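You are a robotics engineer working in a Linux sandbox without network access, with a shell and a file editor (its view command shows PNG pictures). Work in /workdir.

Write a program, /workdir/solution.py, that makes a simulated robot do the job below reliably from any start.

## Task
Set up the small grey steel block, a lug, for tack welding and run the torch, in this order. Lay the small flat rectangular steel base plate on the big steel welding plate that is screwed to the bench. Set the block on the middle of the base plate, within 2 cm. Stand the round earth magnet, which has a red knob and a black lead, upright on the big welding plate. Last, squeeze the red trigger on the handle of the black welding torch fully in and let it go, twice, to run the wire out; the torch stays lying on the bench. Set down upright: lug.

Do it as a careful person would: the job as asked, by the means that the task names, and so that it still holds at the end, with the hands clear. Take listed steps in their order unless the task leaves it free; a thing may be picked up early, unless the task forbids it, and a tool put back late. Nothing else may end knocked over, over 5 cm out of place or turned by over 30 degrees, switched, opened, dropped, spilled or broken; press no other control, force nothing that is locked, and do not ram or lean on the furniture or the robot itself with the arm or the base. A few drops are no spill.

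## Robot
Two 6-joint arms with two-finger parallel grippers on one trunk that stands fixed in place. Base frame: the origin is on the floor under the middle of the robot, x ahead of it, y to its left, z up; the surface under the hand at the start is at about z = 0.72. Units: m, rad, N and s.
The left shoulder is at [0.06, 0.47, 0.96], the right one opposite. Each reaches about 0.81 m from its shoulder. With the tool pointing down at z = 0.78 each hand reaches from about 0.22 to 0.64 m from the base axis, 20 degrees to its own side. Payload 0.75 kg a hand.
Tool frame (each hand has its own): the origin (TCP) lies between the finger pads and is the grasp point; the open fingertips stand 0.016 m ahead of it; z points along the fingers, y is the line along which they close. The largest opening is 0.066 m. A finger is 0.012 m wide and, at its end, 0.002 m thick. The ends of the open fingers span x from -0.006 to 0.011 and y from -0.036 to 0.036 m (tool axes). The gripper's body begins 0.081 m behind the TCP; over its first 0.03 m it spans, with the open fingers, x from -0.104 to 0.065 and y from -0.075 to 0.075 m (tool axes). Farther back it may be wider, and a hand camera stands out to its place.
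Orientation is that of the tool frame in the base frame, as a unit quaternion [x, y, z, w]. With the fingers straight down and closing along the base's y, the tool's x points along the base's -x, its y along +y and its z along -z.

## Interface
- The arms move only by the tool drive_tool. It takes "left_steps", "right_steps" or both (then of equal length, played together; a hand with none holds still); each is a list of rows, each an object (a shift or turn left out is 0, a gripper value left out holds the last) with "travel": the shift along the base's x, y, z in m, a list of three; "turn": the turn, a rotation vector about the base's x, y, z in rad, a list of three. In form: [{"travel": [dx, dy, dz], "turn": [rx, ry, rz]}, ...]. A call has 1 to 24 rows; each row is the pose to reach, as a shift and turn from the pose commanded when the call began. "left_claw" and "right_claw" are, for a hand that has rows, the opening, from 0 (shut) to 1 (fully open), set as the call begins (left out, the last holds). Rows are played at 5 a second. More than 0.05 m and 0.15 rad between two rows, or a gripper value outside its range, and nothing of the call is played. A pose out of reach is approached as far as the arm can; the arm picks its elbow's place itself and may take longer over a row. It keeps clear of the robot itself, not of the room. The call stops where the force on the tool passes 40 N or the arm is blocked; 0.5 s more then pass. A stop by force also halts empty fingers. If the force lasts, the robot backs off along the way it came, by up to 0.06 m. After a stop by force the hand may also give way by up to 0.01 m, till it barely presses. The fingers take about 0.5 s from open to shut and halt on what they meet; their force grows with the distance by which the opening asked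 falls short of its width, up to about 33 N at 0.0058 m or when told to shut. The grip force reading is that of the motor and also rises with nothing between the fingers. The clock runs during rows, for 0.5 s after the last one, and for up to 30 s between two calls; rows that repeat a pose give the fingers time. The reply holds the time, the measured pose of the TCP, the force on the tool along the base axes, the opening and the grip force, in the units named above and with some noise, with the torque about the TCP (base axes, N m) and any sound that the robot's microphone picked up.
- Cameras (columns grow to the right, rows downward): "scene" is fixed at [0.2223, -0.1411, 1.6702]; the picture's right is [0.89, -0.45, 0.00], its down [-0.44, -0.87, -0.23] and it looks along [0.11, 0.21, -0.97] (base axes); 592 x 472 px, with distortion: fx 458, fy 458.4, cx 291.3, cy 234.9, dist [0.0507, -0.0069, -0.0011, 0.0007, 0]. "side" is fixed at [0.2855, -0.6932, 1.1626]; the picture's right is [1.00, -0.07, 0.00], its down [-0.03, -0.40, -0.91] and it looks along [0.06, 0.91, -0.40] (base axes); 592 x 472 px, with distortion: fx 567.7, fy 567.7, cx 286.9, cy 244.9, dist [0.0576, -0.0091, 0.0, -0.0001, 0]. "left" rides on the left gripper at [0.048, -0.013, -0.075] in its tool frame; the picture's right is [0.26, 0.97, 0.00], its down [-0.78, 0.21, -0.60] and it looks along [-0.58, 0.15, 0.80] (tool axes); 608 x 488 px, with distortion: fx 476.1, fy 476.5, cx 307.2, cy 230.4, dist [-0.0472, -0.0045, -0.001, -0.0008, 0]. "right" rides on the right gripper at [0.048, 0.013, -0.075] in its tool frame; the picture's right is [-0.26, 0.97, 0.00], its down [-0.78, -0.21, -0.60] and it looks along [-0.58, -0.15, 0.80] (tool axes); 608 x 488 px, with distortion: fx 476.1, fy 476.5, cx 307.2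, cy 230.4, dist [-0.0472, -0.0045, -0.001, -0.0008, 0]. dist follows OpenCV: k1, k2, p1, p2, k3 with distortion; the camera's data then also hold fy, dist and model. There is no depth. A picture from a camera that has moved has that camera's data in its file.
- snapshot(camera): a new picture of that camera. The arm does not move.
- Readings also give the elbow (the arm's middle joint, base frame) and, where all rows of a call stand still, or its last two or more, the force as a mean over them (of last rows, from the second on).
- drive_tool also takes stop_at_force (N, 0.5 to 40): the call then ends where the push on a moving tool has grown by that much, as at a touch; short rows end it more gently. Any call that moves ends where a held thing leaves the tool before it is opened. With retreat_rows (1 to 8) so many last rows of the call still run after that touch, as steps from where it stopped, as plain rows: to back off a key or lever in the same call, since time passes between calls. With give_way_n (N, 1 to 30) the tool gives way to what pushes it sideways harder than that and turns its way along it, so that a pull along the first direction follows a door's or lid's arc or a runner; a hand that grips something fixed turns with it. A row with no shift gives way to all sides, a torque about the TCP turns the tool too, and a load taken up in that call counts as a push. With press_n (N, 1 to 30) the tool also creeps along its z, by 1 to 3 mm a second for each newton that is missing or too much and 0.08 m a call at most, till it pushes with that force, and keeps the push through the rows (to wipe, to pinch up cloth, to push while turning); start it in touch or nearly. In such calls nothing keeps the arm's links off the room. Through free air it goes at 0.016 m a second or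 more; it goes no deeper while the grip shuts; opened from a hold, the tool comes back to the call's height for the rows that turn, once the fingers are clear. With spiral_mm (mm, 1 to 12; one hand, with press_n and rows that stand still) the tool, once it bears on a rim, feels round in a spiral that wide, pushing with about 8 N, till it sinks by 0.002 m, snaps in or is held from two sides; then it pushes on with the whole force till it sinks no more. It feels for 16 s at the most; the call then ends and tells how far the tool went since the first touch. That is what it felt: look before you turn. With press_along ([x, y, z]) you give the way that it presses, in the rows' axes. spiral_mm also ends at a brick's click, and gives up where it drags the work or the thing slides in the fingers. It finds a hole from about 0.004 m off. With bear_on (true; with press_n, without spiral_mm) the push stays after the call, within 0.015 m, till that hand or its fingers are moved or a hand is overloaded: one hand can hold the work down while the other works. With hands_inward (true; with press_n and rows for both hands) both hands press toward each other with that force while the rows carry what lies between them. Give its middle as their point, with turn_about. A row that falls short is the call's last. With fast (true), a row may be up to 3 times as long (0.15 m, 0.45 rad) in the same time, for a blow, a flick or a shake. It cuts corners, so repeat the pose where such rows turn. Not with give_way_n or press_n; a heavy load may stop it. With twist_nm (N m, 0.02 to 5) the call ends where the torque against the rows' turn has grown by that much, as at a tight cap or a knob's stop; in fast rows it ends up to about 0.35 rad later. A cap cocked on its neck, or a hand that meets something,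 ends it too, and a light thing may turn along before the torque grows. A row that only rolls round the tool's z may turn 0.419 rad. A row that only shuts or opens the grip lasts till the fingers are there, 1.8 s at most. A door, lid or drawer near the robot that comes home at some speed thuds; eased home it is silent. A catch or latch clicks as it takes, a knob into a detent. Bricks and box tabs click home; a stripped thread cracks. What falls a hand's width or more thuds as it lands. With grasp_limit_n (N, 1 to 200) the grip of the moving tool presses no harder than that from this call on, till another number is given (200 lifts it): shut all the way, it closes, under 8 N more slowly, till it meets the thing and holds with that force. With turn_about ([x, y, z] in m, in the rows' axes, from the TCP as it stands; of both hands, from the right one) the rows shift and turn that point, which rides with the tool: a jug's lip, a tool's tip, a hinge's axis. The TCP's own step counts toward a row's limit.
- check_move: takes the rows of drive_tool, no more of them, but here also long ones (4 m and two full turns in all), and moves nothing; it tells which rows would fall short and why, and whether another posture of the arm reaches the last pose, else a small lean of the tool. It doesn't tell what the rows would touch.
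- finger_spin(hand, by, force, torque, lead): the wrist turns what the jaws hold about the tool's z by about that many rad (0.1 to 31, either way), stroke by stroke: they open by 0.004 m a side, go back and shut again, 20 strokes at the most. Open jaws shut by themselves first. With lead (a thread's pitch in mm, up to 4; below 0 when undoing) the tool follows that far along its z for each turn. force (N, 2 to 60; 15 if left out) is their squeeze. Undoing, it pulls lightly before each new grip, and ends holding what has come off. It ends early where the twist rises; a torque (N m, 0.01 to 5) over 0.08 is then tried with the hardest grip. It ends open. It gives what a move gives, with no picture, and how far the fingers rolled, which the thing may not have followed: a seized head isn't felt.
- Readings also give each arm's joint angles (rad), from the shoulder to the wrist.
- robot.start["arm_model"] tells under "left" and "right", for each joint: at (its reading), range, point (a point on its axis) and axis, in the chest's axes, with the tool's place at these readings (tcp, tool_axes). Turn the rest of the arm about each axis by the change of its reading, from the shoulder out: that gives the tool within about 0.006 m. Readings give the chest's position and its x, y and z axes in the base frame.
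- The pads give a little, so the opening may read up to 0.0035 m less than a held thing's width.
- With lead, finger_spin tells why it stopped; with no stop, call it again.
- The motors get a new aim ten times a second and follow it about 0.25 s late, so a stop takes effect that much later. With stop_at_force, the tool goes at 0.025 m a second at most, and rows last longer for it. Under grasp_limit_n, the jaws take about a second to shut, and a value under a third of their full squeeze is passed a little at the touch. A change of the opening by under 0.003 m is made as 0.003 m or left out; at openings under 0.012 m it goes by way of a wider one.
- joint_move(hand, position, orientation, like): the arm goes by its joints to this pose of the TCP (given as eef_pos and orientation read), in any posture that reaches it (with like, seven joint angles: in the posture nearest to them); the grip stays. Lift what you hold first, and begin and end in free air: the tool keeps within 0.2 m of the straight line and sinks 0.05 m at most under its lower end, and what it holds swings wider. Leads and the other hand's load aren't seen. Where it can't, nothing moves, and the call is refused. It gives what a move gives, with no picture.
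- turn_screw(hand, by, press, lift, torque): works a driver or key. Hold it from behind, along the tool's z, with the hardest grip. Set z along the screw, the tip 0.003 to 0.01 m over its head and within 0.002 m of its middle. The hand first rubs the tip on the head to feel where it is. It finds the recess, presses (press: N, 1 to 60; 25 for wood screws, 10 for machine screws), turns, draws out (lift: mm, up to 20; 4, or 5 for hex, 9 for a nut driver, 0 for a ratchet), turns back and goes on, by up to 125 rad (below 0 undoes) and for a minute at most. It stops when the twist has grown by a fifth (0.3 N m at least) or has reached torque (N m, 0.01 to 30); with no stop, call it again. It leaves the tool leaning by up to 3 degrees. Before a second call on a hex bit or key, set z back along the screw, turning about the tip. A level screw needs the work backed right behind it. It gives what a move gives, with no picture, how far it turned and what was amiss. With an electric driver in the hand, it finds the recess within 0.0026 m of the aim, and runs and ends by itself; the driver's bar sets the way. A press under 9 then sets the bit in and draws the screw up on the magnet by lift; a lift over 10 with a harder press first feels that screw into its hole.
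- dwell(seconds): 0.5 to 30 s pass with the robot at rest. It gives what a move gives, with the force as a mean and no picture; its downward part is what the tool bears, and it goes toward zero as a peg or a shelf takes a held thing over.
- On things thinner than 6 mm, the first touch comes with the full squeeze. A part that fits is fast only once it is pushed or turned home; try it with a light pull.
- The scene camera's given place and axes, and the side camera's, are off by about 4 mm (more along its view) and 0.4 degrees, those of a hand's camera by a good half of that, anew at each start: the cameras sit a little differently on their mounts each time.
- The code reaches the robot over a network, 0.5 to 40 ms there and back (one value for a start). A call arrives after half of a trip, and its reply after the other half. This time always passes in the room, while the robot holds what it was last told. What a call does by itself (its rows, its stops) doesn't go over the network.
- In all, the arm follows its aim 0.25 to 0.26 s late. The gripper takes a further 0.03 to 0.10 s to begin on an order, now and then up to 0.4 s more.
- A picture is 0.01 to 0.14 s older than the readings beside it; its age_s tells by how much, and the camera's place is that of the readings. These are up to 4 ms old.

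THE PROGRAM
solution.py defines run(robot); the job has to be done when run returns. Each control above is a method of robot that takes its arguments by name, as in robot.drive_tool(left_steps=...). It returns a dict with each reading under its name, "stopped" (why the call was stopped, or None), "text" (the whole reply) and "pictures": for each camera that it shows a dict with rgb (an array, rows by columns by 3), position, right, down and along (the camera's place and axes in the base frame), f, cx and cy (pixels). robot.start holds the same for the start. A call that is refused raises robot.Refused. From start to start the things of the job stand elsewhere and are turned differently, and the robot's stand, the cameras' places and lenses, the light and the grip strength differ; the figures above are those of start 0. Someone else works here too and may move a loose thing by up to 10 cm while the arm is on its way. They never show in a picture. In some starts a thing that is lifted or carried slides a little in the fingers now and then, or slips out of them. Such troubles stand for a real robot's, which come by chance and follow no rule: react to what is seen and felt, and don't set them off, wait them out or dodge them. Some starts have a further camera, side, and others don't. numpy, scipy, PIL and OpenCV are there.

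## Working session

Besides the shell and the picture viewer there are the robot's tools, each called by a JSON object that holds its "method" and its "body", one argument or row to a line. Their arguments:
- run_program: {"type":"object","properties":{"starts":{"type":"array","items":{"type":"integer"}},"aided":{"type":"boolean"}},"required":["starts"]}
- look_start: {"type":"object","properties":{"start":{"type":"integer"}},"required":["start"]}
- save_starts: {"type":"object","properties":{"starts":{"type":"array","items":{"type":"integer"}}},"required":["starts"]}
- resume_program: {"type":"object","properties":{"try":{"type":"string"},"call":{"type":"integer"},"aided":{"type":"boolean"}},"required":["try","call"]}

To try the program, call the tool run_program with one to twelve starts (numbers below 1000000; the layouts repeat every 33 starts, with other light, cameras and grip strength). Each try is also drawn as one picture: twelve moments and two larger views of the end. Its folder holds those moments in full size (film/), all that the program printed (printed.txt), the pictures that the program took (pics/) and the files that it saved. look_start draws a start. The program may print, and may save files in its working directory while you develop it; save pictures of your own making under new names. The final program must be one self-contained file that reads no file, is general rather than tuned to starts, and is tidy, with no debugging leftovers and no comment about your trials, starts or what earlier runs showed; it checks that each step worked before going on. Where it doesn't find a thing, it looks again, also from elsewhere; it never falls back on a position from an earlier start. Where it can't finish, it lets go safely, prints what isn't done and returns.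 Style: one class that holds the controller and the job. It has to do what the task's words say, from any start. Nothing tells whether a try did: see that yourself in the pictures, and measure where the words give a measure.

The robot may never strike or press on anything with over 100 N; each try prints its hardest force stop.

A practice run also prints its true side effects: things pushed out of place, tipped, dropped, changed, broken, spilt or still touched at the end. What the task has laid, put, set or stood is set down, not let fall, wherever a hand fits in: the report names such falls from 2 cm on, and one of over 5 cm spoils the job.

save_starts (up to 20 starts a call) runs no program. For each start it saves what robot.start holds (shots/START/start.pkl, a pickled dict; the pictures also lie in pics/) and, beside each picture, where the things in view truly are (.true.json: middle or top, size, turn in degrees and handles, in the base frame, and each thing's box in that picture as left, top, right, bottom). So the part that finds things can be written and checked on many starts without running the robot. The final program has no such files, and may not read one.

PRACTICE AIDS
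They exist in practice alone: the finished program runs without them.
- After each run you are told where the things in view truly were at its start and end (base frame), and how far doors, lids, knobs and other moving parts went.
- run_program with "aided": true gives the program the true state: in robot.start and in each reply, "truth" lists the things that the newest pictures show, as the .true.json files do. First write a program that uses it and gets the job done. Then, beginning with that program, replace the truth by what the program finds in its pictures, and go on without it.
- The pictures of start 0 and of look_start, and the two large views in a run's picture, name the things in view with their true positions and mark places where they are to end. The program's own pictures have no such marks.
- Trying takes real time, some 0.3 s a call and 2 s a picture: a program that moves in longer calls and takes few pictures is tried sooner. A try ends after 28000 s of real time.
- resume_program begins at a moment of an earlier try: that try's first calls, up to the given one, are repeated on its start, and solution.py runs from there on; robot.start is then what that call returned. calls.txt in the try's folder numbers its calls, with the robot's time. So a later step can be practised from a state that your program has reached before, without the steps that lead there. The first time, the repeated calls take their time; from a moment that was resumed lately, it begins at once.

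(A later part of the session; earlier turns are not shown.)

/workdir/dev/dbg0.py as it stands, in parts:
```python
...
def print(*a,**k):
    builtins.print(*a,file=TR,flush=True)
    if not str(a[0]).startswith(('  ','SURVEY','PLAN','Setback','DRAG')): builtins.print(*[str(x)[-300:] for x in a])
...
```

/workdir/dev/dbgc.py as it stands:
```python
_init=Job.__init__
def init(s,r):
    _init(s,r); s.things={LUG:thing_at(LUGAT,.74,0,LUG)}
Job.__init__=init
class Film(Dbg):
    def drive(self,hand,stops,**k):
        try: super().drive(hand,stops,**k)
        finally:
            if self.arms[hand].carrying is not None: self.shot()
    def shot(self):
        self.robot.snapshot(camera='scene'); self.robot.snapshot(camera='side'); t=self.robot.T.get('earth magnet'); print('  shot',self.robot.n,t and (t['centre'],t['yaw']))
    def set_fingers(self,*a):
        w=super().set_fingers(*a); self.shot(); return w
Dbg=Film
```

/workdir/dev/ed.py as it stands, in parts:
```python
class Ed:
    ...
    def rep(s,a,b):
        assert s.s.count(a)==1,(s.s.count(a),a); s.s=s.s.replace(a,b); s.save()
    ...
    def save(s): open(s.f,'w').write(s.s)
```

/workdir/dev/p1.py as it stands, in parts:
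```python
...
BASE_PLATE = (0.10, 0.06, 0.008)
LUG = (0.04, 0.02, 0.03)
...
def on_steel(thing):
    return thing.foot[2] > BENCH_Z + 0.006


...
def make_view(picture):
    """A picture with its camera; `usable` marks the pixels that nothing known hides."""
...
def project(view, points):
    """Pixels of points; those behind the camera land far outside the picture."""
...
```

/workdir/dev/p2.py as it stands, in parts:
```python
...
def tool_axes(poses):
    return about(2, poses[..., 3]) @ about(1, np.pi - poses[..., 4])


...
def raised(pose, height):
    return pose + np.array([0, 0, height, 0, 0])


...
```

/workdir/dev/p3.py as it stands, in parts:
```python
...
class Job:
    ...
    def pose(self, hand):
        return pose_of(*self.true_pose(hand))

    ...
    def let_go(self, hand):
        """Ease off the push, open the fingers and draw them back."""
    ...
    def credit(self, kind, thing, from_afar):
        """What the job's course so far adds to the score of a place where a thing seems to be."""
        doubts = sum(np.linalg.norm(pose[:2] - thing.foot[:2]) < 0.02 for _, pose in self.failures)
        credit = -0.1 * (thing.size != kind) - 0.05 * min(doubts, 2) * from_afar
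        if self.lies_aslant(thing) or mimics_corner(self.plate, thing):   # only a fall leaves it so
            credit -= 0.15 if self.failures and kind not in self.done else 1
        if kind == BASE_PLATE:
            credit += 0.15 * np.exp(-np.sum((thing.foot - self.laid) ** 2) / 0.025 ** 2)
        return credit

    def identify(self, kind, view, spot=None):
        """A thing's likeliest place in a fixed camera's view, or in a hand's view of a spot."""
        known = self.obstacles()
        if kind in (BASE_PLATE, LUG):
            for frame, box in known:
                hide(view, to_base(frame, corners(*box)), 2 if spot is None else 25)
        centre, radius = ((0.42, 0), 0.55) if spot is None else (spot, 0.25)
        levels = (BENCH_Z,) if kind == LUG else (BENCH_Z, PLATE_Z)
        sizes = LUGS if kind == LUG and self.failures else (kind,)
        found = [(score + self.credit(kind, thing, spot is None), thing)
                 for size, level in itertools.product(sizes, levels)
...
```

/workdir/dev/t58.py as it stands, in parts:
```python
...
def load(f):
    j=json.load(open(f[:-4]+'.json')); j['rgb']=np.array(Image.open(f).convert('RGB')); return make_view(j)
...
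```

{"method": "resume_program", "body": {
  "try": "046_start247",
  "call": 226,
  "aided": true
}}

```text
start 247: the program ran to its end; ended at 995 s after 72 calls; force stops 0; side effects: none; picture: runs/047_start247/film.png
truly, at the start (base frame, m): steel base plate middle [0.286, 0.053, 0.724], turned -86.0 degrees; welding plate top [0.65, 0.24, 0.732], turned -90.0 degrees; steel lug middle [0.427, 0.246, 0.735], turned 153.0 degrees; steel base plate top top [0.286, 0.053, 0.728], turned -86.0 degrees; earth magnet middle [0.624, -0.145, 0.743], turned -90.0 degrees; torch trigger middle [0.544, -0.207, 0.735], slid to -0.0 (shut 0.0, open 0.005); welding torch middle [0.535, -0.186, 0.735], turned -90.0 degrees; bench grinder start button middle [0.672, -0.249, 0.765], slid to -0.0 (shut 0.0, open 0.005); drive wheel middle [0.75, -0.165, 0.85], turned to 0.0 degrees (shut 0.0, open 360.0); bench grinder stop button middle [0.672, -0.293, 0.765], slid to -0.0 (shut 0.0, open 0.005); earth lead middle [0.646, -0.345, 0.74]
truly, at the end (base frame, m): steel base plate middle [0.598, 0.335, 0.736], turned -40.0 degrees; welding plate top [0.65, 0.24, 0.732], turned -90.0 degrees; steel lug middle [0.601, 0.338, 0.755], turned 160.0 degrees; steel base plate top top [0.598, 0.335, 0.74], turned -40.0 degrees; earth magnet middle [0.618, -0.001, 0.748], turned -91.0 degrees; torch trigger middle [0.541, -0.208, 0.735], slid to -0.0 (shut 0.0, open 0.005)
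truly, parts that move: torch trigger slides from 0 (shut) to 5 (open) mm: -0 at the start, -0 to -0 on the way, -0 at the end; bench grinder start button slides from 0 (shut) to 5 (open) mm: -0 at the start, -0 to -0 on the way, -0 at the end; drive wheel turns from 0 (shut) to 360 (open) degrees: 0 at the start, 0 to 0 on the way, 0 at the end; bench grinder stop button slides from 0 (shut) to 5 (open) mm: -0 at the start, -0 to -0 on the way, -0 at the end; welder power switch turns from 0 (shut) to 90 (open) degrees: 90 at the start, 90 to 90 on the way, 90 at the end
Not done: standing the earth magnet on the welding plate; squeezing the torch's trigger twice.
real 231 calls 69 clock 995.2
```

```bash
cd /workdir; cp runs/046_start247/solution.py solution.py; cut -c1-190 runs/047_start247/trace.txt; ls runs/047_start247/pics | grep png | tr '\n' ' '
```

```text
  #1 t807.8 l to (0.0,210.0,970.0) -103.1 0.0 err [ 0.3 -0.7 -0.6] [ 0.1 -0.2] F[ 5. 10. -4.] w66.1 43
  #2 t809.4 r to (0.0,-210.0,970.0) 103.1 0.0 err [ 0.  -1.9 -0.6] [ 0.2 -0.4] F[ 0. -2. -7.] w66.1 44
SURVEY #3 torch trigger  (565.0,-196.1,720) 276.3 0.57/-1.79 (503.5,23.6,720) 256.7
SURVEY #3 earth magnet  (479.7,34.4,720) 0.0 1.00/0.00 []
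SURVEY #3 steel base plate  (603.1,332.2,732) 142.5 0.86/0.41 (570.0,342.0,732) 0.0
SURVEY #3 steel lug  None 0.26/0.25 (568.9,-326.1,720) 60.0
  #6 t828.7 l to (604.8,338.7,863.8) 190.0 -20.0 err [-1.7 -1.  -2.1] [ 0.5 -0.1] F[-0. -1.  2.] w66.1 43
  #7 sight (0.1, 0.06, 0.008) (603.1,332.2,732) 142.5 -> (599.0,336.3,732) 139.6  share 0.94 tilt [ 0.2 -0.4  0. ] rise 2.3 mount 1.00
  top 1.0 [0. 0. 1.]
  #8 sight (0.04, 0.02, 0.03) (597.0,342.1,740) 0.0 -> (603.5,342.9,740) -20.0  share 0.92 tilt [ 2.6 -1.4 -0. ] rise 4.3 mount 1.00
SURVEY inspect (601.0,338.0,740) 0.0 ('(607.6,338.8,740) -20.0', (0.04, 0.02, 0.03), array([ 0.4, -8. ]))
PLAN earth magnet left cost 1.3 turn 110 lean -30 goal (561.7,136.8,732) 10.0
  #20 t893.3 l to (469.4,62.8,871.2) 110.0 -30.0 err [-0.1  0.7  0.4] [-0.3 -0.2] F[ 9. -6. -7.] w66.1 43
  #21 sight (0.05, 0.05, 0.046) (479.7,34.4,720) 0.0 -> (479.9,46.1,720) -0.0  share 1.00 tilt [ 2.6 -1.5 -0. ] rise 5.6 mount 1.00
  #23 t900.1 l to (478.0,51.2,818.5) 110.0 -30.0 err [ 0.1  1.3 -2.3] [-0.2  0.2] F[-11.   9.   2.] w66.1 41
  #25 t908.8 l to (478.0,51.2,780.5) 110.0 -30.0 err [-0.  -1.9  5.7] [ 0.2 -0.5] F[ 4. -2.  5.] w66.1 41
  #26 t912.0 l to (478.0,51.2,780.5) 110.0 -30.0 err [-0.6  1.7 -6.1] [-0.2  0.7] F[-13.   9.   5.] w66.1 41
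  #27 t915.1 l to (478.0,51.2,780.5) 110.0 -30.0 err [ 1.2 -1.2  1.7] [ 0.2 -0.4] F[ 1. -2.  2.] w66.1 41
  #28 sight (0.05, 0.05, 0.046) (479.9,46.1,720) -0.0 -> (476.8,41.3,720) 0.0  share 1.00 tilt [ 2.2 -1.8  0. ] rise 4.0 mount 1.00
  #30 t921.6 l to (475.0,46.4,764.5) 110.0 -30.0 err [ 0.4 -0.8  3.2] [ 0.1 -0.2] F[-3.  2.  5.] w66.1 44
  #31 sight (0.05, 0.05, 0.046) (476.8,41.3,720) 0.0 -> (476.4,40.9,720) -0.0  share 1.00 tilt [ 1.6 -1.8  0. ] rise 3.3 mount 1.00
  #32 t926.1 l to (474.5,46.0,758.5) 110.0 -30.0 err [-0.8  0.4  0.3] [0.1 0.1] F[-1.  1.  4.] w66.1 44
  #33 fingers 0.0 w 31.3 grip 32.0 at (473.7,46.6,758.6) 110.1 -29.9 None
  shot 35 ([0.478, 0.035, 0.743], -66.0)
  #37 t934.0 l to (473.7,46.6,786.6) 110.1 -29.9 err [-4.3  0.3 -9.7] [-0.4  0.9] F[-4.  3. -1.] w31.3 touch
  shot 39 ([0.473, 0.036, 0.761], -66.0)
  #41 t940.4 l to (473.7,46.6,800.6) 110.1 -29.9 err [ 3.1 -1.6  1.8] [ 0.  -0.5] F[  9.  -8. -10.] w31.3 44
  shot 43 ([0.481, 0.034, 0.787], -66.0)
  #45 t950.3 l to (559.0,141.6,800.5) 120.0 -30.0 err [-4.4 -3.2  1.3] [-0.9  0.2] F[-8. -0.  0.] w31.3 44
  shot 47 ([0.56, 0.129, 0.785], -58.0)
  #48 t953.5 l to (559.0,141.6,796.5) 120.0 -30.0 err [ 2.  -0.2  3.2] [ 0.2 -0.4] F[ 0. -4.  2.] w31.3 44
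  shot 50 ([0.567, 0.132, 0.783], -57.0)
  #52 t959.9 l to (559.0,141.6,778.5) 120.0 -30.0 err [-0.3  1.  -0.1] [ 0.  -0.2] F[ 0. -3.  2.] w31.3 touch
  shot 54 ([0.564, 0.133, 0.761], -57.0)
  #55 t963.1 l to (559.0,141.6,773.5) 120.0 -30.0 err [-0.3  0.7  0.8] [-0.1 -0. ] F[-13.   5.   4.] w31.3 touch
  shot 57 ([0.564, 0.133, 0.757], -57.0)
  #58 t966.3 l to (559.0,141.6,768.5) 120.0 -30.0 err [ 1.7 -0.9  5.3] [ 0.1 -0.6] F[-6.  0.  6.] w31.3 touch
  shot 60 ([0.566, 0.131, 0.757], -57.0)
  #61 t969.5 l to (559.0,141.6,770.5) 120.0 -30.0 err [ 2.3 -0.9  3.7] [ 0.3 -0.5] F[ 7. -6. -4.] w31.3 touch
  #62 fingers 1.0 w 66.1 grip 0.1 at (560.2,139.1,774.0) 120.0 -30.8 None
  shot 64 ([0.618, -0.001, 0.748], -91.0)
  #66 t981.6 l to (560.2,139.1,834.0) 120.0 -30.8 err [4.2 3.2 4.7] [ 0.8 -0.6] F[-3.  1. -7.] w66.1 44
  #69 t995.2 l to (0.0,210.0,970.0) -103.1 0.0 err [ 2.   1.3 -1.8] [0.6 0.5] F[ -1. -11.   2.] w66.1 44
Not done: standing the earth magnet on the welding plate; squeezing the torch's trigger twice.
real 231 calls 69 clock 995.2
276_left.png 277_right.png 278_scene.png 281_scene.png 285_left.png 286_left.png 300_left.png 308_left.png 311_left.png 314_scene.png 315_side.png 318_scene.png 319_side.png 322_scene.png 323_side.png 326_scene.png 327_side.png 329_scene.png 330_side.png 333_scene.png 334_side.png 336_scene.png 337_side.png 339_scene.png 340_side.png 343_scene.png 344_side.png 
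```

```bash
cd /workdir/runs/047_start247/pics; python - <<'E'
from PIL import Image, ImageDraw
import json, numpy as np
exec(open('/workdir/dev/p1.py').read())
fs=['315_side','327_side','334_side','340_side','344_side','339_scene']
W=Image.new('RGB',(1500,1000))
for i,f in enumerate(fs):
    j=json.load(open(f+'.json')); j['rgb']=np.array(Image.open(f+'.png').convert('RGB')); v=make_view(j)
    c=project(v,np.array([.56,.08,.76])); r=90
    im=Image.open(f+'.png').convert('RGB').crop((int(c[0]-r),int(c[1]-r),int(c[0]+r),int(c[1]+r))).resize((500,500),Image.LANCZOS); ImageDraw.Draw(im).text((4,4),f,fill='yellow'); W.paste(im,(i%3*500,i//3*500))
W.save('/workdir/view/a.png'); print(j['position'], json.load(open('340_side.json'))['position'])
E
ls | grep true | head -3; python - <<'E'
import json,glob
for f in sorted(glob.glob('/workdir/runs/047_start247/pics/3[34]*true.json'))[-6:]:
    d=json.load(open(f)); print(f[-22:],[x for x in (d['things'] if isinstance(d,dict) else d) if 'magnet' in x['name']])
E
```

```text
[0.192, 0.3405, 1.673] [0.2032, -0.6955, 1.1757]
```

View /workdir/view/a.png

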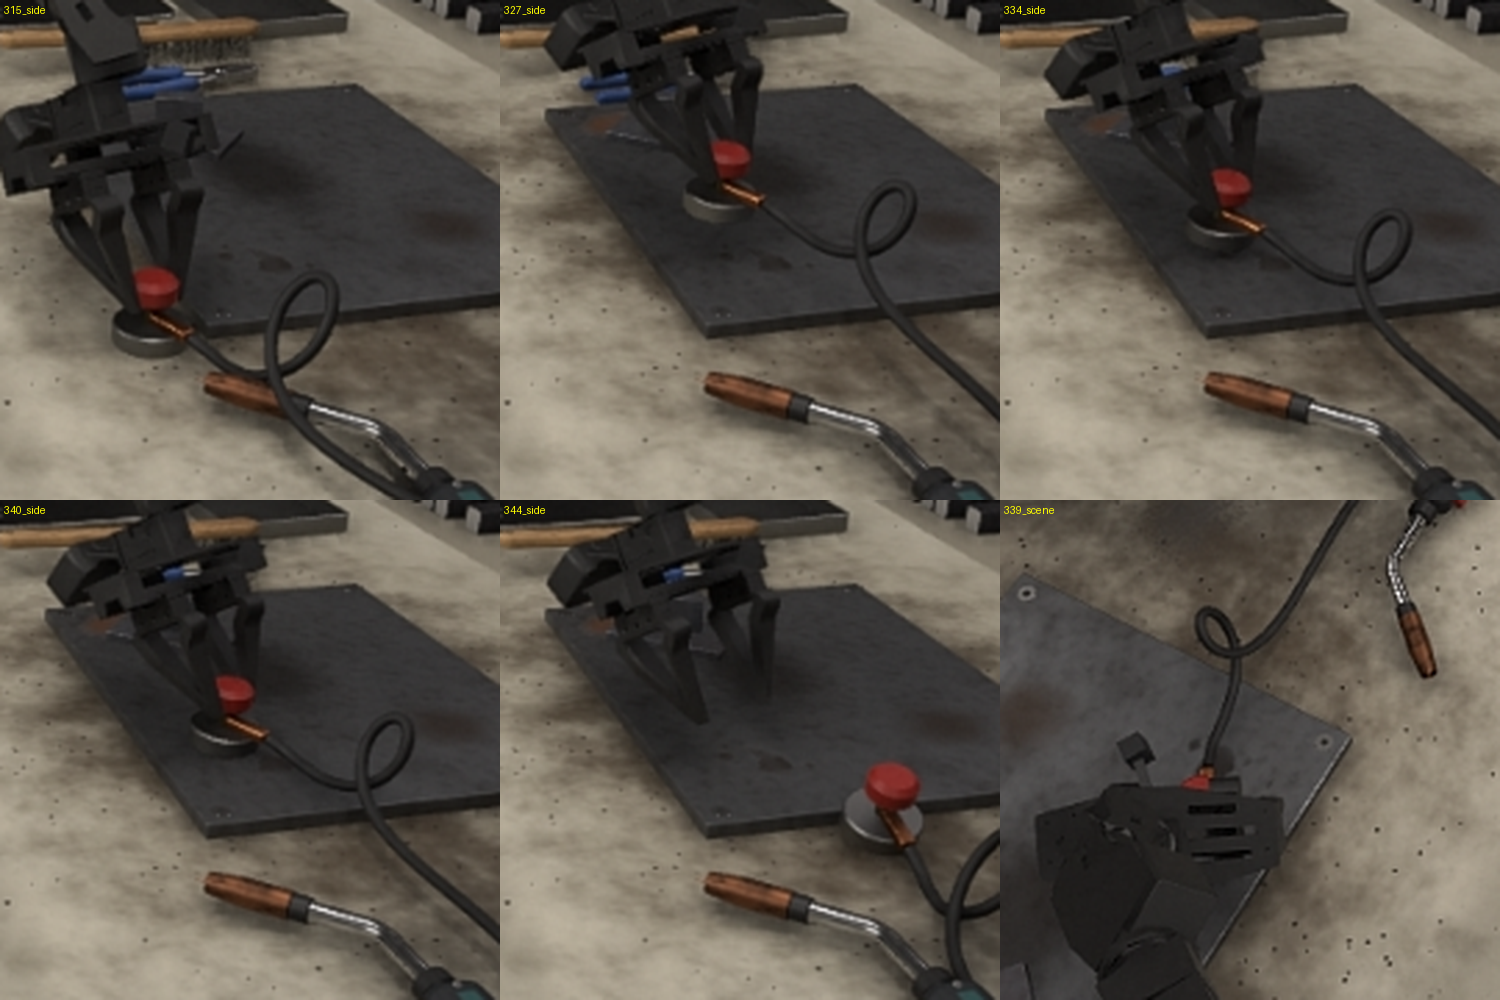

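```bash
cd /workdir/dev; python - <<'E'
from ed import Ed
e=Ed('p3.py')
e.rep('''        if kind == BASE_PLATE:
            self.laid = goal.foot
        if kind == LUG:
            self.lug_up = tool_axes(end) @ tool_axes(start).T @ self.lug_up
        self.let_go(hand)
''','''        if kind == BASE_PLATE:
            self.laid = goal.foot
        elif kind == LUG:
            self.lug_up = tool_axes(end) @ tool_axes(start).T @ self.lug_up
        elif on_steel(goal):
            self.press_flat(hand)
        self.let_go(hand)

    def press_flat(self, hand):
        """Press the magnet onto the welding plate; tilted by its lead, it would not cling."""
        with contextlib.suppress(Setback):
            self.drive(hand, [raised(self.pose(hand), -0.03)], touching=True, stride=0.006)
            self.drive(hand, [self.pose(hand)], touching=True)
''')
E
sed -i "s/self.robot.snapshot(camera='scene'); self.robot.snapshot(camera='side');/self.robot.snapshot(camera='side' if 'side' in self.robot.start['pictures'] or 1 else 'scene');/" dbgc.py
cat p1.py p1b.py p2.py p3.py dbg0.py dbgc.py > ../solution.py; cat >> ../solution.py <<'E'
ROUNDS=1
LUGAT=(.601,.338)
E
```

```text
(no output)
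```

{"method": "resume_program", "body": {
  "try": "046_start247",
  "call": 226,
  "aided": true
}}

```text
start 247: the program ran to its end; ended at 965 s after 61 calls; force stops 0; side effects: none; picture: runs/048_start247/film.png
truly, at the start (base frame, m): steel base plate middle [0.286, 0.053, 0.724], turned -86.0 degrees; welding plate top [0.65, 0.24, 0.732], turned -90.0 degrees; steel lug middle [0.427, 0.246, 0.735], turned 153.0 degrees; steel base plate top top [0.286, 0.053, 0.728], turned -86.0 degrees; earth magnet middle [0.624, -0.145, 0.743], turned -90.0 degrees; torch trigger middle [0.544, -0.207, 0.735], slid to -0.0 (shut 0.0, open 0.005); welding torch middle [0.535, -0.186, 0.735], turned -90.0 degrees; bench grinder start button middle [0.672, -0.249, 0.765], slid to -0.0 (shut 0.0, open 0.005); drive wheel middle [0.75, -0.165, 0.85], turned to 0.0 degrees (shut 0.0, open 360.0); bench grinder stop button middle [0.672, -0.293, 0.765], slid to -0.0 (shut 0.0, open 0.005); earth lead middle [0.646, -0.345, 0.74]
truly, at the end (base frame, m): steel base plate middle [0.598, 0.335, 0.736], turned -40.0 degrees; welding plate top [0.65, 0.24, 0.732], turned -90.0 degrees; steel lug middle [0.601, 0.338, 0.755], turned 160.0 degrees; steel base plate top top [0.598, 0.335, 0.74], turned -40.0 degrees; earth magnet middle [0.597, 0.077, 0.76], turned -87.0 degrees; torch trigger middle [0.541, -0.208, 0.735], slid to -0.0 (shut 0.0, open 0.005)
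truly, parts that move: torch trigger slides from 0 (shut) to 5 (open) mm: -0 at the start, -0 to -0 on the way, -0 at the end; bench grinder start button slides from 0 (shut) to 5 (open) mm: -0 at the start, -0 to -0 on the way, -0 at the end; drive wheel turns from 0 (shut) to 360 (open) degrees: 0 at the start, 0 to 0 on the way, 0 at the end; bench grinder stop button slides from 0 (shut) to 5 (open) mm: -0 at the start, -0 to -0 on the way, -0 at the end
Not done: standing the earth magnet on the welding plate; squeezing the torch's trigger twice.
real 174 calls 58 clock 964.6
```

```bash
cd /workdir; cp runs/046_start247/solution.py solution.py; cut -c1-190 runs/048_start247/trace.txt | tail -32
```

```text
  #21 t873.5 l to (471.9,42.4,758.5) 160.0 -30.0 err [-3.4 -1.4 -3.7] [-0.4  0.3] F[-6.  8.  4.] w66.1 45
  #22 t876.7 l to (471.9,42.4,758.5) 160.0 -30.0 err [ 4.8 -2.6  5.9] [-0.1 -0.7] F[ 12. -14.  -7.] w66.1 44
  #23 t881.0 l to (471.9,42.4,758.5) 160.0 -30.0 err [-0.5  1.7 -0.3] [0.5 0.4] F[-0.  0. -1.] w66.1 44
  #24 fingers 0.0 w 31.3 grip 32.0 at (471.1,43.8,758.2) 160.4 -29.7 None
  shot 25 ([0.479, 0.036, 0.743], -67.0)
  #27 t888.9 l to (471.1,43.8,786.2) 160.4 -29.7 err [ -3.2   2.7 -12.2] [-0.8  1.1] F[ 5. -8. -2.] w31.3 touch
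  shot 28 ([0.475, 0.039, 0.759], -68.0)
  #30 t895.2 l to (471.1,43.8,800.2) 160.4 -29.7 err [ 1.  -0.3  4.7] [ 0.5 -0.4] F[ 0.  1. -9.] w31.3 44
  shot 31 ([0.48, 0.036, 0.79], -67.0)
  #33 t905.1 l to (556.3,137.8,800.5) 170.0 -30.0 err [-2.2 -4.4  1.5] [-1.1 -0.3] F[-1. -1.  3.] w31.3 44
  shot 34 ([0.563, 0.128, 0.785], -59.0)
  #35 t908.3 l to (556.3,137.8,796.5) 170.0 -30.0 err [-1.2 -1.5  0.5] [-0.   0.4] F[-8.  3.  2.] w31.1 44
  shot 36 ([0.564, 0.131, 0.781], -58.0)
  #38 t914.6 l to (556.3,137.8,778.5) 170.0 -30.0 err [ 0.3  1.2 -0.2] [ 0.1 -0.4] F[-5.  2.  2.] w31.1 touch
  shot 39 ([0.565, 0.133, 0.762], -57.0)
  #40 t917.8 l to (556.3,137.8,773.5) 170.0 -30.0 err [-0.5  2.3 -1.9] [-0.1 -0.1] F[-8.  2.  3.] w31.3 touch
  shot 41 ([0.565, 0.135, 0.755], -58.0)
  #42 t920.9 l to (556.3,137.8,768.5) 170.0 -30.0 err [0.  2.2 3. ] [ 0.  -0.5] F[-12.   7.   9.] w31.3 touch
  shot 43 ([0.565, 0.135, 0.755], -58.0)
  #44 t924.1 l to (556.3,137.8,763.5) 170.0 -30.0 err [1.2 1.2 8. ] [ 0.2 -0.5] F[-24.  14.  14.] w31.1 touch
  shot 45 ([0.566, 0.134, 0.755], -58.0)
  #47 t931.6 l to (557.5,139.0,741.4) 170.2 -30.5 err [ 9.8 -4.7 29.2] [-0.2 -3.1] F[-14.   6.  23.] w31.3 touch
  shot 48 ([0.576, 0.129, 0.755], -57.0)
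  #49 t935.0 l to (567.3,134.3,770.6) 170.0 -33.6 err [ 1.1 -1.6  2.1] [ 0.1 -0.3] F[-5.  2. -6.] w31.3 touch
  shot 50 ([0.577, 0.127, 0.757], -57.0)
  #51 t938.2 l to (567.3,134.3,772.6) 170.0 -33.6 err [ 1.9 -0.9  1.1] [ 0.3 -0.4] F[ 12. -14.  -9.] w31.3 touch
  #52 fingers 1.0 w 66.1 grip 0.0 at (571.0,136.5,774.0) 170.6 -34.1 None
  shot 53 ([0.597, 0.077, 0.76], -87.0)
  #55 t949.6 l to (571.0,136.5,834.0) 170.6 -34.1 err [4.7 3.6 6.4] [ 0.9 -0.8] F[-4.  3. -6.] w66.1 44
  #58 t964.6 l to (0.0,210.0,970.0) -103.1 0.0 err [ 1.  -0.3 -2.8] [-0.3  0.4] F[ -2. -14.   2.] w66.1 44
Not done: standing the earth magnet on the welding plate; squeezing the torch's trigger twice.
real 174 calls 58 clock 964.6
```

```bash
cd /workdir; sed -n '266,284p' runs/048_start247/calls.txt; cat > solution.py <<'E'
import numpy as np
def run(robot):
    def show(tag,r):
        s=robot.snapshot(camera='side'); t=s['truth']; t=[x for x in (t['things'] if isinstance(t,dict) else t) if x['name']=='earth magnet']
        print(tag,r['left_eef_pos'],r['left_contact_force'],r['left_width'],r['stopped'],r.get('heard'),t and {k:t[0][k] for k in ('centre','yaw')})
        return t
    Z=[{'travel':[0,0,0]}]*3
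    print(show('start',robot.drive_tool(left_steps=Z)))
    show('open',robot.drive_tool(left_steps=Z,left_claw=0.6))
    show('wait',robot.drive_tool(left_steps=Z*3))
    show('open',robot.drive_tool(left_steps=Z,left_claw=1))
    show('up',robot.drive_tool(left_steps=[{'travel':[0,0,.01*k]} for k in range(1,8)]))
    show('wait',robot.dwell(seconds=10))
E
```

```text
266 913.7 s drive_tool
267 914.6 s drive_tool
268 914.6 s snapshot
269 917.8 s drive_tool
270 917.8 s snapshot
271 920.9 s drive_tool
272 921.0 s snapshot
273 924.1 s drive_tool
274 924.1 s snapshot
275 929.5 s drive_tool
276 931.6 s drive_tool
277 931.6 s snapshot
278 935.0 s drive_tool
279 935.0 s snapshot
280 938.2 s drive_tool
281 939.7 s drive_tool
282 939.7 s snapshot
283 945.1 s drive_tool
284 949.6 s drive_tool
```

{"method": "resume_program", "body": {
  "try": "048_start247",
  "call": 272,
  "aided": true
}}

```text
start 247: the program ran to its end; ended at 941 s after 12 calls; force stops 0; side effects: none; picture: runs/049_start247/film.png
truly, at the start (base frame, m): steel base plate middle [0.286, 0.053, 0.724], turned -86.0 degrees; welding plate top [0.65, 0.24, 0.732], turned -90.0 degrees; steel lug middle [0.427, 0.246, 0.735], turned 153.0 degrees; steel base plate top top [0.286, 0.053, 0.728], turned -86.0 degrees; earth magnet middle [0.624, -0.145, 0.743], turned -90.0 degrees; torch trigger middle [0.544, -0.207, 0.735], slid to -0.0 (shut 0.0, open 0.005); welding torch middle [0.535, -0.186, 0.735], turned -90.0 degrees; bench grinder start button middle [0.672, -0.249, 0.765], slid to -0.0 (shut 0.0, open 0.005); drive wheel middle [0.75, -0.165, 0.85], turned to 0.0 degrees (shut 0.0, open 360.0); bench grinder stop button middle [0.672, -0.293, 0.765],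 slid to -0.0 (shut 0.0, open 0.005); earth lead middle [0.646, -0.345, 0.74]
truly, at the end (base frame, m): steel base plate middle [0.598, 0.335, 0.736], turned -40.0 degrees; welding plate top [0.65, 0.24, 0.732], turned -90.0 degrees; steel lug middle [0.601, 0.338, 0.755], turned 160.0 degrees; steel base plate top top [0.598, 0.335, 0.74], turned -40.0 degrees; earth magnet middle [0.565, 0.135, 0.755], turned -58.0 degrees; torch trigger middle [0.541, -0.208, 0.735], slid to -0.0 (shut 0.0, open 0.005); angle iron offcut middle [0.875, 0.15, 0.735], turned -96.0 degrees; pliers middle [0.652, 0.477, 0.728], turned 5.0 degrees; drive wheel middle [0.75, -0.165, 0.85], turned to 0.0 degrees (shut 0.0, open 360.0); welding torch middle [0.532, -0.188, 0.735], turned -88.0 degrees; earth lead middle [0.621, -0.224, 0.745]; quench pot middle [0.885, -0.075, 0.773], turned -90.0 degrees; bench grinder start button middle [0.672, -0.249, 0.765], slid to -0.0 (shut 0.0, open 0.005); wire brush middle [0.635, 0.565, 0.74], turned 0.0 degrees
truly, parts that move: torch trigger slides from 0 (shut) to 5 (open) mm: -0 at the start, -0 to -0 on the way, -0 at the end; bench grinder start button slides from 0 (shut) to 5 (open) mm: -0 at the start, -0 to -0 on the way, -0 at the end; drive wheel turns from 0 (shut) to 360 (open) degrees: 0 at the start, 0 to 0 on the way, 0 at the end; bench grinder stop button slides from 0 (shut) to 5 (open) mm: -0 at the start, -0 to -0 on the way, -0 at the end
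start [0.5563, 0.1402, 0.7689] [-11.6, 5.7, 7.8] 0.0313 None None {'centre': [0.565, 0.135, 0.755], 'yaw': -58.0}
[{'name': 'earth magnet', 'centre': [0.565, 0.135, 0.755], 'size': [0.059, 0.05, 0.046], 'yaw': -58.0, 'tilt': 0, 'foot_top_z': [0.732, 0.778]}]
open [0.5559, 0.1399, 0.7689] [-3.9, 3.2, 0.2] 0.0392 None None {'centre': [0.565, 0.135, 0.755], 'yaw': -58.0}
wait [0.5561, 0.1399, 0.769] [-2.7, 1.9, 0.6] 0.0392 None None {'centre': [0.565, 0.135, 0.755], 'yaw': -58.0}
open [0.5568, 0.1403, 0.7692] [7.4, -5.7, -0.1] 0.0661 None None {'centre': [0.565, 0.135, 0.755], 'yaw': -58.0}
up [0.5548, 0.1471, 0.8108] [-0.2, -0.1, -8.6] 0.0661 None None {'centre': [0.565, 0.135, 0.755], 'yaw': -58.0}
wait [0.5573, 0.1462, 0.8165] [3.9, -3.7, -6.2] 0.0661 None None {'centre': [0.565, 0.135, 0.755], 'yaw': -58.0}
```

```bash
cd /workdir; sed -n '283,293p' runs/047_start247/calls.txt; cat > solution.py <<'E'
import numpy as np
def run(robot):
    def show(tag,r):
        s=robot.snapshot(camera='side'); t=s['truth']; t=[x for x in (t['things'] if isinstance(t,dict) else t) if x['name']=='earth magnet']
        print(tag,r['left_eef_pos'],r['left_contact_force'],r['left_width'],r['stopped'],r.get('heard'),t and {k:t[0][k] for k in ('centre','yaw','tilt')})
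        return t
    Z=[{'travel':[0,0,0]}]*3
    show('start',robot.drive_tool(left_steps=Z))
    for k in range(4):
        show('push',robot.drive_tool(left_steps=[{'travel':[0,0,-.004]}]*2))
    show('open',robot.drive_tool(left_steps=Z,left_claw=1))
    show('up',robot.drive_tool(left_steps=[{'travel':[0,0,.01*k]} for k in range(1,8)]))
E
```

```text
283 960.0 s snapshot
284 963.1 s drive_tool
285 963.1 s snapshot
286 963.2 s snapshot
287 966.3 s drive_tool
288 966.3 s snapshot
289 966.4 s snapshot
290 969.5 s drive_tool
291 971.6 s drive_tool
292 971.7 s snapshot
293 971.7 s snapshot
```

{"method": "resume_program", "body": {
  "try": "047_start247",
  "call": 289,
  "aided": true
}}

```text
start 247: the program ran to its end; ended at 976 s after 14 calls; force stops 0; side effects: none; picture: runs/050_start247/film.png
truly, at the start (base frame, m): steel base plate middle [0.286, 0.053, 0.724], turned -86.0 degrees; welding plate top [0.65, 0.24, 0.732], turned -90.0 degrees; steel lug middle [0.427, 0.246, 0.735], turned 153.0 degrees; steel base plate top top [0.286, 0.053, 0.728], turned -86.0 degrees; earth magnet middle [0.624, -0.145, 0.743], turned -90.0 degrees; torch trigger middle [0.544, -0.207, 0.735], slid to -0.0 (shut 0.0, open 0.005); welding torch middle [0.535, -0.186, 0.735], turned -90.0 degrees; bench grinder start button middle [0.672, -0.249, 0.765], slid to -0.0 (shut 0.0, open 0.005); drive wheel middle [0.75, -0.165, 0.85], turned to 0.0 degrees (shut 0.0, open 360.0); bench grinder stop button middle [0.672, -0.293, 0.765], slid to -0.0 (shut 0.0, open 0.005); earth lead middle [0.646, -0.345, 0.74]
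truly, at the end (base frame, m): steel base plate middle [0.598, 0.335, 0.736], turned -40.0 degrees; welding plate top [0.65, 0.24, 0.732], turned -90.0 degrees; steel lug middle [0.601, 0.338, 0.755], turned 160.0 degrees; steel base plate top top [0.598, 0.335, 0.74], turned -40.0 degrees; earth magnet middle [0.597, 0.052, 0.76], turned -87.0 degrees; torch trigger middle [0.541, -0.208, 0.735], slid to -0.0 (shut 0.0, open 0.005); angle iron offcut middle [0.875, 0.15, 0.735], turned -96.0 degrees; pliers middle [0.652, 0.477, 0.728], turned 5.0 degrees; drive wheel middle [0.75, -0.165, 0.85], turned to 0.0 degrees (shut 0.0, open 360.0); welding torch middle [0.532, -0.188, 0.735], turned -88.0 degrees; quench pot middle [0.885, -0.075, 0.773], turned -90.0 degrees; bench grinder start button middle [0.672, -0.249, 0.765], slid to -0.0 (shut 0.0, open 0.005); earth lead middle [0.622, -0.26, 0.739]; wire brush middle [0.635, 0.565, 0.74], turned 0.0 degrees
truly, parts that move: torch trigger slides from 0 (shut) to 5 (open) mm: -0 at the start, -0 to -0 on the way, -0 at the end; bench grinder start button slides from 0 (shut) to 5 (open) mm: -0 at the start, -0 to -0 on the way, -0 at the end; drive wheel turns from 0 (shut) to 360 (open) degrees: 0 at the start, 0 to 0 on the way, 0 at the end; bench grinder stop button slides from 0 (shut) to 5 (open) mm: -0 at the start, -0 to -0 on the way, -0 at the end
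start [0.5606, 0.1408, 0.7706] [-5.7, 0.8, 5.8] 0.0313 None None {'centre': [0.566, 0.131, 0.757], 'yaw': -57.0, 'tilt': 5}
push [0.5611, 0.1406, 0.7704] [-15.1, 6.5, 11.9] 0.0313 None None {'centre': [0.567, 0.131, 0.757], 'yaw': -57.0, 'tilt': 5}
push [0.5631, 0.1398, 0.7683] [-13.4, 3.9, 11.0] 0.0313 None None {'centre': [0.569, 0.128, 0.755], 'yaw': -56.0, 'tilt': 0}
push [0.5634, 0.1396, 0.7682] [-15.0, 5.6, 14.0] 0.0313 None None {'centre': [0.57, 0.128, 0.755], 'yaw': -56.0, 'tilt': 0}
push [0.5643, 0.1387, 0.7679] [-15.4, 6.3, 16.2] 0.0313 None None {'centre': [0.571, 0.127, 0.755], 'yaw': -56.0, 'tilt': 0}
open [0.5627, 0.1358, 0.7678] [-7.4, 2.6, 0.4] 0.0661 None None {'centre': [0.597, 0.052, 0.76], 'yaw': -87.0, 'tilt': 16}
up [0.5552, 0.1475, 0.7933] [-2.2, -0.6, -7.8] 0.0661 None None {'centre': [0.597, 0.052, 0.76], 'yaw': -87.0, 'tilt': 16}
```

```bash
cd /workdir; cat > dev/exp0.py <<'E'
import numpy as np
Z=[{'travel':[0,0,0]}]*3
def show(robot,tag,r):
    s=robot.snapshot(camera='side'); t=s['truth']; t=[x for x in (t['things'] if isinstance(t,dict) else t) if x['name']=='earth magnet']
    print(tag,r['left_eef_pos'],r['left_contact_force'],r['left_width'],r['stopped'],r.get('heard'),t and [t[0][k] for k in ('centre','yaw','tilt')])
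E
cat dev/exp0.py > solution.py; cat >> solution.py <<'E'
def run(robot):
    for k in range(6):
        show(robot,'up',robot.drive_tool(left_steps=[{'travel':[0,0,.01]}]*2))
    for k in range(10):
        r=robot.drive_tool(left_steps=[{'travel':[0,0,-.006]}]*2); show(robot,'down',r)
    print(r['text'])
E
```

```text
(no output)
```

{"method": "resume_program", "body": {
  "try": "048_start247",
  "call": 272,
  "aided": true
}}

```text
start 247: the program ran to its end; ended at 937 s after 32 calls; force stops 2, the hardest at 40 N; side effects: earth magnet is still touched; picture: runs/051_start247/film.png
truly, at the start (base frame, m): steel base plate middle [0.286, 0.053, 0.724], turned -86.0 degrees; welding plate top [0.65, 0.24, 0.732], turned -90.0 degrees; steel lug middle [0.427, 0.246, 0.735], turned 153.0 degrees; steel base plate top top [0.286, 0.053, 0.728], turned -86.0 degrees; earth magnet middle [0.624, -0.145, 0.743], turned -90.0 degrees; torch trigger middle [0.544, -0.207, 0.735], slid to -0.0 (shut 0.0, open 0.005); welding torch middle [0.535, -0.186, 0.735], turned -90.0 degrees; bench grinder start button middle [0.672, -0.249, 0.765], slid to -0.0 (shut 0.0, open 0.005); drive wheel middle [0.75, -0.165, 0.85], turned to 0.0 degrees (shut 0.0, open 360.0); bench grinder stop button middle [0.672, -0.293, 0.765], slid to -0.0 (shut 0.0, open 0.005); earth lead middle [0.646, -0.345, 0.74]
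truly, at the end (base frame, m): steel base plate middle [0.598, 0.335, 0.736], turned -40.0 degrees; welding plate top [0.65, 0.24, 0.732], turned -90.0 degrees; steel lug middle [0.601, 0.338, 0.755], turned 160.0 degrees; steel base plate top top [0.598, 0.335, 0.74], turned -40.0 degrees; earth magnet middle [0.568, 0.13, 0.755], turned -58.0 degrees; torch trigger middle [0.541, -0.208, 0.735], slid to -0.0 (shut 0.0, open 0.005); angle iron offcut middle [0.875, 0.15, 0.735], turned -96.0 degrees; pliers middle [0.652, 0.477, 0.728], turned 5.0 degrees; welding torch middle [0.532, -0.188, 0.735], turned -88.0 degrees; drive wheel middle [0.75, -0.165, 0.85], turned to 0.0 degrees (shut 0.0, open 360.0); earth lead middle [0.621, -0.225, 0.745]; quench pot middle [0.885, -0.075, 0.773], turned -90.0 degrees; bench grinder start button middle [0.672, -0.249, 0.765], slid to -0.0 (shut 0.0, open 0.005); bench grinder stop button middle [0.672, -0.293, 0.765], slid to -0.0 (shut 0.0, open 0.005); wire brush middle [0.635, 0.565, 0.74], turned 0.0 degrees
truly, parts that move: torch trigger slides from 0 (shut) to 5 (open) mm: -0 at the start, -0 to -0 on the way, -0 at the end; bench grinder start button slides from 0 (shut) to 5 (open) mm: -0 at the start, -0 to -0 on the way, -0 at the end; drive wheel turns from 0 (shut) to 360 (open) degrees: 0 at the start, 0 to 0 on the way, 0 at the end; bench grinder stop button slides from 0 (shut) to 5 (open) mm: -0 at the start, -0 to -0 on the way, -0 at the end
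.1, -17.6] 0.0311 None None [[0.562, 0.136, 0.755], -57.0, 0]
up [0.55, 0.1431, 0.7699] [12.9, -12.1, -22.9] 0.0311 None None [[0.559, 0.138, 0.755], -57.0, 0]
up [0.548, 0.1444, 0.7698] [13.3, -12.4, -28.2] 0.0311 None None [[0.557, 0.139, 0.755], -57.0, 0]
up [0.5467, 0.1459, 0.77] [-2.4, 2.6, -1.8] 0.0311 stopped in row 2 (left hand): the force on the tool passed its limit at 40 N (the readings are from after the stop); the commanded pose is now the measured one None [[0.555, 0.14, 0.755], -58.0, 0]
down [0.547, 0.1459, 0.7698] [-4.3, 2.7, 7.8] 0.0311 None None [[0.555, 0.14, 0.755], -58.0, 0]
down [0.5479, 0.1449, 0.7697] [-13.8, 9.9, 13.1] 0.0311 None None [[0.556, 0.14, 0.755], -58.0, 0]
down [0.5498, 0.1437, 0.7696] [-18.0, 13.0, 17.4] 0.0311 None None [[0.558, 0.138, 0.755], -58.0, 0]
down [0.5518, 0.1422, 0.7693] [-15.0, 10.6, 20.7] 0.0311 None None [[0.56, 0.136, 0.755], -58.0, 0]
down [0.5543, 0.1403, 0.7692] [-17.0, 11.3, 23.3] 0.0311 None None [[0.562, 0.134, 0.755], -58.0, 0]
down [0.5562, 0.1389, 0.769] [-20.4, 14.6, 27.3] 0.0311 None None [[0.564, 0.133, 0.755], -58.0, 0]
down [0.5575, 0.137, 0.7691] [2.1, -3.6, 1.6] 0.0311 stopped in row 2 (left hand): the force on the tool passed its limit at 40 N (the readings are from after the stop); the commanded pose is now the measured one None [[0.566, 0.132, 0.755], -58.0, 0]
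down [0.5575, 0.137, 0.7691] [-0.6, -1.5, 7.2] 0.0311 None None [[0.566, 0.132, 0.755], -58.0, 0]
down [0.5583, 0.1368, 0.7692] [-1.2, 0.4, 10.1] 0.0311 None None [[0.567, 0.131, 0.755], -58.0, 0]
down [0.5601, 0.1356, 0.7689] [-6.8, 2.7, 13.7] 0.0311 None None [[0.568, 0.13, 0.755], -58.0, 0]
clock: 936.7
left_eef_pos: [0.5601, 0.1356, 0.7689]
left_orientation: [0.961, -0.089, 0.259, 0.036]
left_contact_force: [-6.8, 2.7, 13.7]
left_ft_torque: [0.62, 0.32, 0.23]
left_width: 0.0311
left_grip_force: 31.6
left_joint angles: [0.66, 0.843, 0.0, 1.346, -0.45, 0.506, -2.32]
left_elbow: [0.268, 0.308, 1.1149]
right_eef_pos: [-0.0015, -0.2108, 0.9732]
right_orientation: [0.785, -0.62, -0.001, 0.0]
right_contact_force: [0.3, -0.4, 0.6]
right_ft_torque: [0.03, -0.05, 0.01]
right_width: 0.0661
right_grip_force: 0.0
right_joint angles: [1.803, -0.26, 0.0, 2.143, 0.002, 1.257, -0.003]
right_elbow: [0.0638, -0.4891, 1.2651]
left joints allow a turn about the tool's z of: [0.698, -5.236]
chest position: [-0.0002, 0.0002, 0.96]
chest axes: [[1.0, 0.0, 0.0004], [0.0, 1.0, -0.0001], [-0.0004, 0.0001, 1.0]]
stops so far: 2, the hardest at 40 N
```

```bash
cd /workdir; cat dev/exp0.py > solution.py; cat >> solution.py <<'E'
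def run(robot):
    def go(tag,dz,n):
        for k in range(n): show(robot,tag,robot.drive_tool(left_steps=[{'travel':[0,0,dz]}]*2))
    go('down',-.004,4); go('up',.008,8); go('down',-.006,10); go('up',.008,8)
E
```

```text
(no output)
```

{"method": "resume_program", "body": {
  "try": "047_start247",
  "call": 289,
  "aided": true
}}

```text
start 247: the program ran to its end; ended at 995 s after 60 calls; force stops 0; side effects: earth magnet is still touched; picture: runs/052_start247/film.png
truly, at the start (base frame, m): steel base plate middle [0.286, 0.053, 0.724], turned -86.0 degrees; welding plate top [0.65, 0.24, 0.732], turned -90.0 degrees; steel lug middle [0.427, 0.246, 0.735], turned 153.0 degrees; steel base plate top top [0.286, 0.053, 0.728], turned -86.0 degrees; earth magnet middle [0.624, -0.145, 0.743], turned -90.0 degrees; torch trigger middle [0.544, -0.207, 0.735], slid to -0.0 (shut 0.0, open 0.005); welding torch middle [0.535, -0.186, 0.735], turned -90.0 degrees; bench grinder start button middle [0.672, -0.249, 0.765], slid to -0.0 (shut 0.0, open 0.005); drive wheel middle [0.75, -0.165, 0.85], turned to 0.0 degrees (shut 0.0, open 360.0); bench grinder stop button middle [0.672, -0.293, 0.765], slid to -0.0 (shut 0.0, open 0.005); earth lead middle [0.646, -0.345, 0.74]
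truly, at the end (base frame, m): steel base plate middle [0.598, 0.335, 0.736], turned -40.0 degrees; welding plate top [0.65, 0.24, 0.732], turned -90.0 degrees; steel lug middle [0.601, 0.338, 0.755], turned 160.0 degrees; steel base plate top top [0.598, 0.335, 0.74], turned -40.0 degrees; earth magnet middle [0.557, 0.135, 0.771], turned -56.0 degrees; torch trigger middle [0.541, -0.208, 0.735], slid to -0.0 (shut 0.0, open 0.005); angle iron offcut middle [0.875, 0.15, 0.735], turned -96.0 degrees; pliers middle [0.652, 0.477, 0.728], turned 5.0 degrees; welding torch middle [0.532, -0.188, 0.735], turned -88.0 degrees; drive wheel middle [0.75, -0.165, 0.85], turned to 0.0 degrees (shut 0.0, open 360.0); earth lead middle [0.619, -0.224, 0.749]; quench pot middle [0.885, -0.075, 0.773], turned -90.0 degrees; bench grinder start button middle [0.672, -0.249, 0.765], slid to -0.0 (shut 0.0, open 0.005); wire brush middle [0.635, 0.565, 0.74], turned 0.0 degrees
truly, parts that move: torch trigger slides from 0 (shut) to 5 (open) mm: -0 at the start, -0 to -0 on the way, -0 at the end; bench grinder start button slides from 0 (shut) to 5 (open) mm: -0 at the start, -0 to -0 on the way, -0 at the end; drive wheel turns from 0 (shut) to 360 (open) degrees: 0 at the start, 0 to 0 on the way, 0 at the end; bench grinder stop button slides from 0 (shut) to 5 (open) mm: -0 at the start, -0 to -0 on the way, -0 at the end
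313 None None [[0.571, 0.127, 0.755], -56.0, 0]
up [0.5633, 0.1393, 0.7683] [7.1, -7.3, 1.3] 0.0313 None None [[0.57, 0.128, 0.755], -56.0, 0]
up [0.5617, 0.1405, 0.7685] [15.0, -10.9, -4.1] 0.0313 None None [[0.568, 0.129, 0.755], -56.0, 0]
up [0.5576, 0.1422, 0.7691] [16.6, -12.3, -6.9] 0.0313 None None [[0.564, 0.131, 0.755], -56.0, 1]
up [0.5551, 0.1435, 0.7695] [12.0, -9.5, -9.1] 0.0313 None None [[0.561, 0.133, 0.756], -56.0, 2]
up [0.5522, 0.1448, 0.7701] [14.3, -11.0, -12.5] 0.0313 None None [[0.558, 0.134, 0.756], -57.0, 3]
up [0.5519, 0.1451, 0.7787] [17.7, -13.4, -12.6] 0.0313 None None [[0.558, 0.134, 0.765], -57.0, 3]
up [0.55, 0.146, 0.7829] [2.3, -4.6, -12.2] 0.0313 None None [[0.556, 0.135, 0.768], -57.0, 4]
down [0.5516, 0.1456, 0.7836] [12.6, -9.0, -8.2] 0.0313 None None [[0.558, 0.135, 0.77], -56.0, 3]
down [0.5537, 0.1444, 0.7848] [5.0, -5.1, -4.0] 0.0313 None None [[0.56, 0.134, 0.771], -56.0, 3]
down [0.5558, 0.1434, 0.7858] [-0.8, -2.6, -1.1] 0.0313 None None [[0.562, 0.133, 0.772], -56.0, 2]
down [0.5572, 0.1429, 0.786] [-6.2, 1.5, 2.3] 0.0313 None None [[0.563, 0.132, 0.773], -56.0, 2]
down [0.5573, 0.1426, 0.7815] [-6.8, 0.2, 2.5] 0.0313 None None [[0.564, 0.132, 0.768], -56.0, 2]
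down [0.5571, 0.1427, 0.7746] [-6.5, 0.7, 3.1] 0.0313 None None [[0.563, 0.132, 0.761], -56.0, 2]
down [0.557, 0.1426, 0.7694] [-8.4, 1.5, 4.2] 0.0313 None None [[0.564, 0.132, 0.755], -57.0, 1]
down [0.5588, 0.1418, 0.769] [-14.4, 4.4, 8.2] 0.0313 None None [[0.565, 0.131, 0.755], -56.0, 1]
down [0.5611, 0.1406, 0.7685] [-13.7, 5.0, 11.7] 0.0313 None None [[0.567, 0.129, 0.755], -56.0, 0]
down [0.5627, 0.1396, 0.7682] [-9.5, 4.0, 13.2] 0.0313 None None [[0.569, 0.128, 0.755], -56.0, 0]
up [0.5626, 0.1395, 0.7683] [-6.8, 0.1, 6.9] 0.0313 None None [[0.569, 0.128, 0.755], -56.0, 0]
up [0.5615, 0.1404, 0.7686] [3.8, -3.5, -0.4] 0.0313 None None [[0.568, 0.129, 0.755], -56.0, 0]
up [0.5596, 0.1415, 0.7685] [16.4, -10.8, -5.6] 0.0313 None None [[0.566, 0.13, 0.755], -56.0, 0]
up [0.5562, 0.1434, 0.7694] [14.0, -9.8, -7.7] 0.0313 None None [[0.563, 0.132, 0.756], -56.0, 1]
up [0.5533, 0.1448, 0.7702] [18.5, -12.0, -12.0] 0.0313 None None [[0.559, 0.134, 0.756], -57.0, 2]
up [0.5513, 0.1457, 0.7722] [6.3, -5.6, -12.4] 0.0313 None None [[0.557, 0.135, 0.758], -57.0, 3]
up [0.551, 0.1457, 0.7787] [7.1, -5.7, -12.2] 0.0313 None None [[0.557, 0.135, 0.764], -57.0, 3]
up [0.5506, 0.1459, 0.7847] [2.6, -4.1, -12.6] 0.0313 None None [[0.557, 0.135, 0.771], -56.0, 4]
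```

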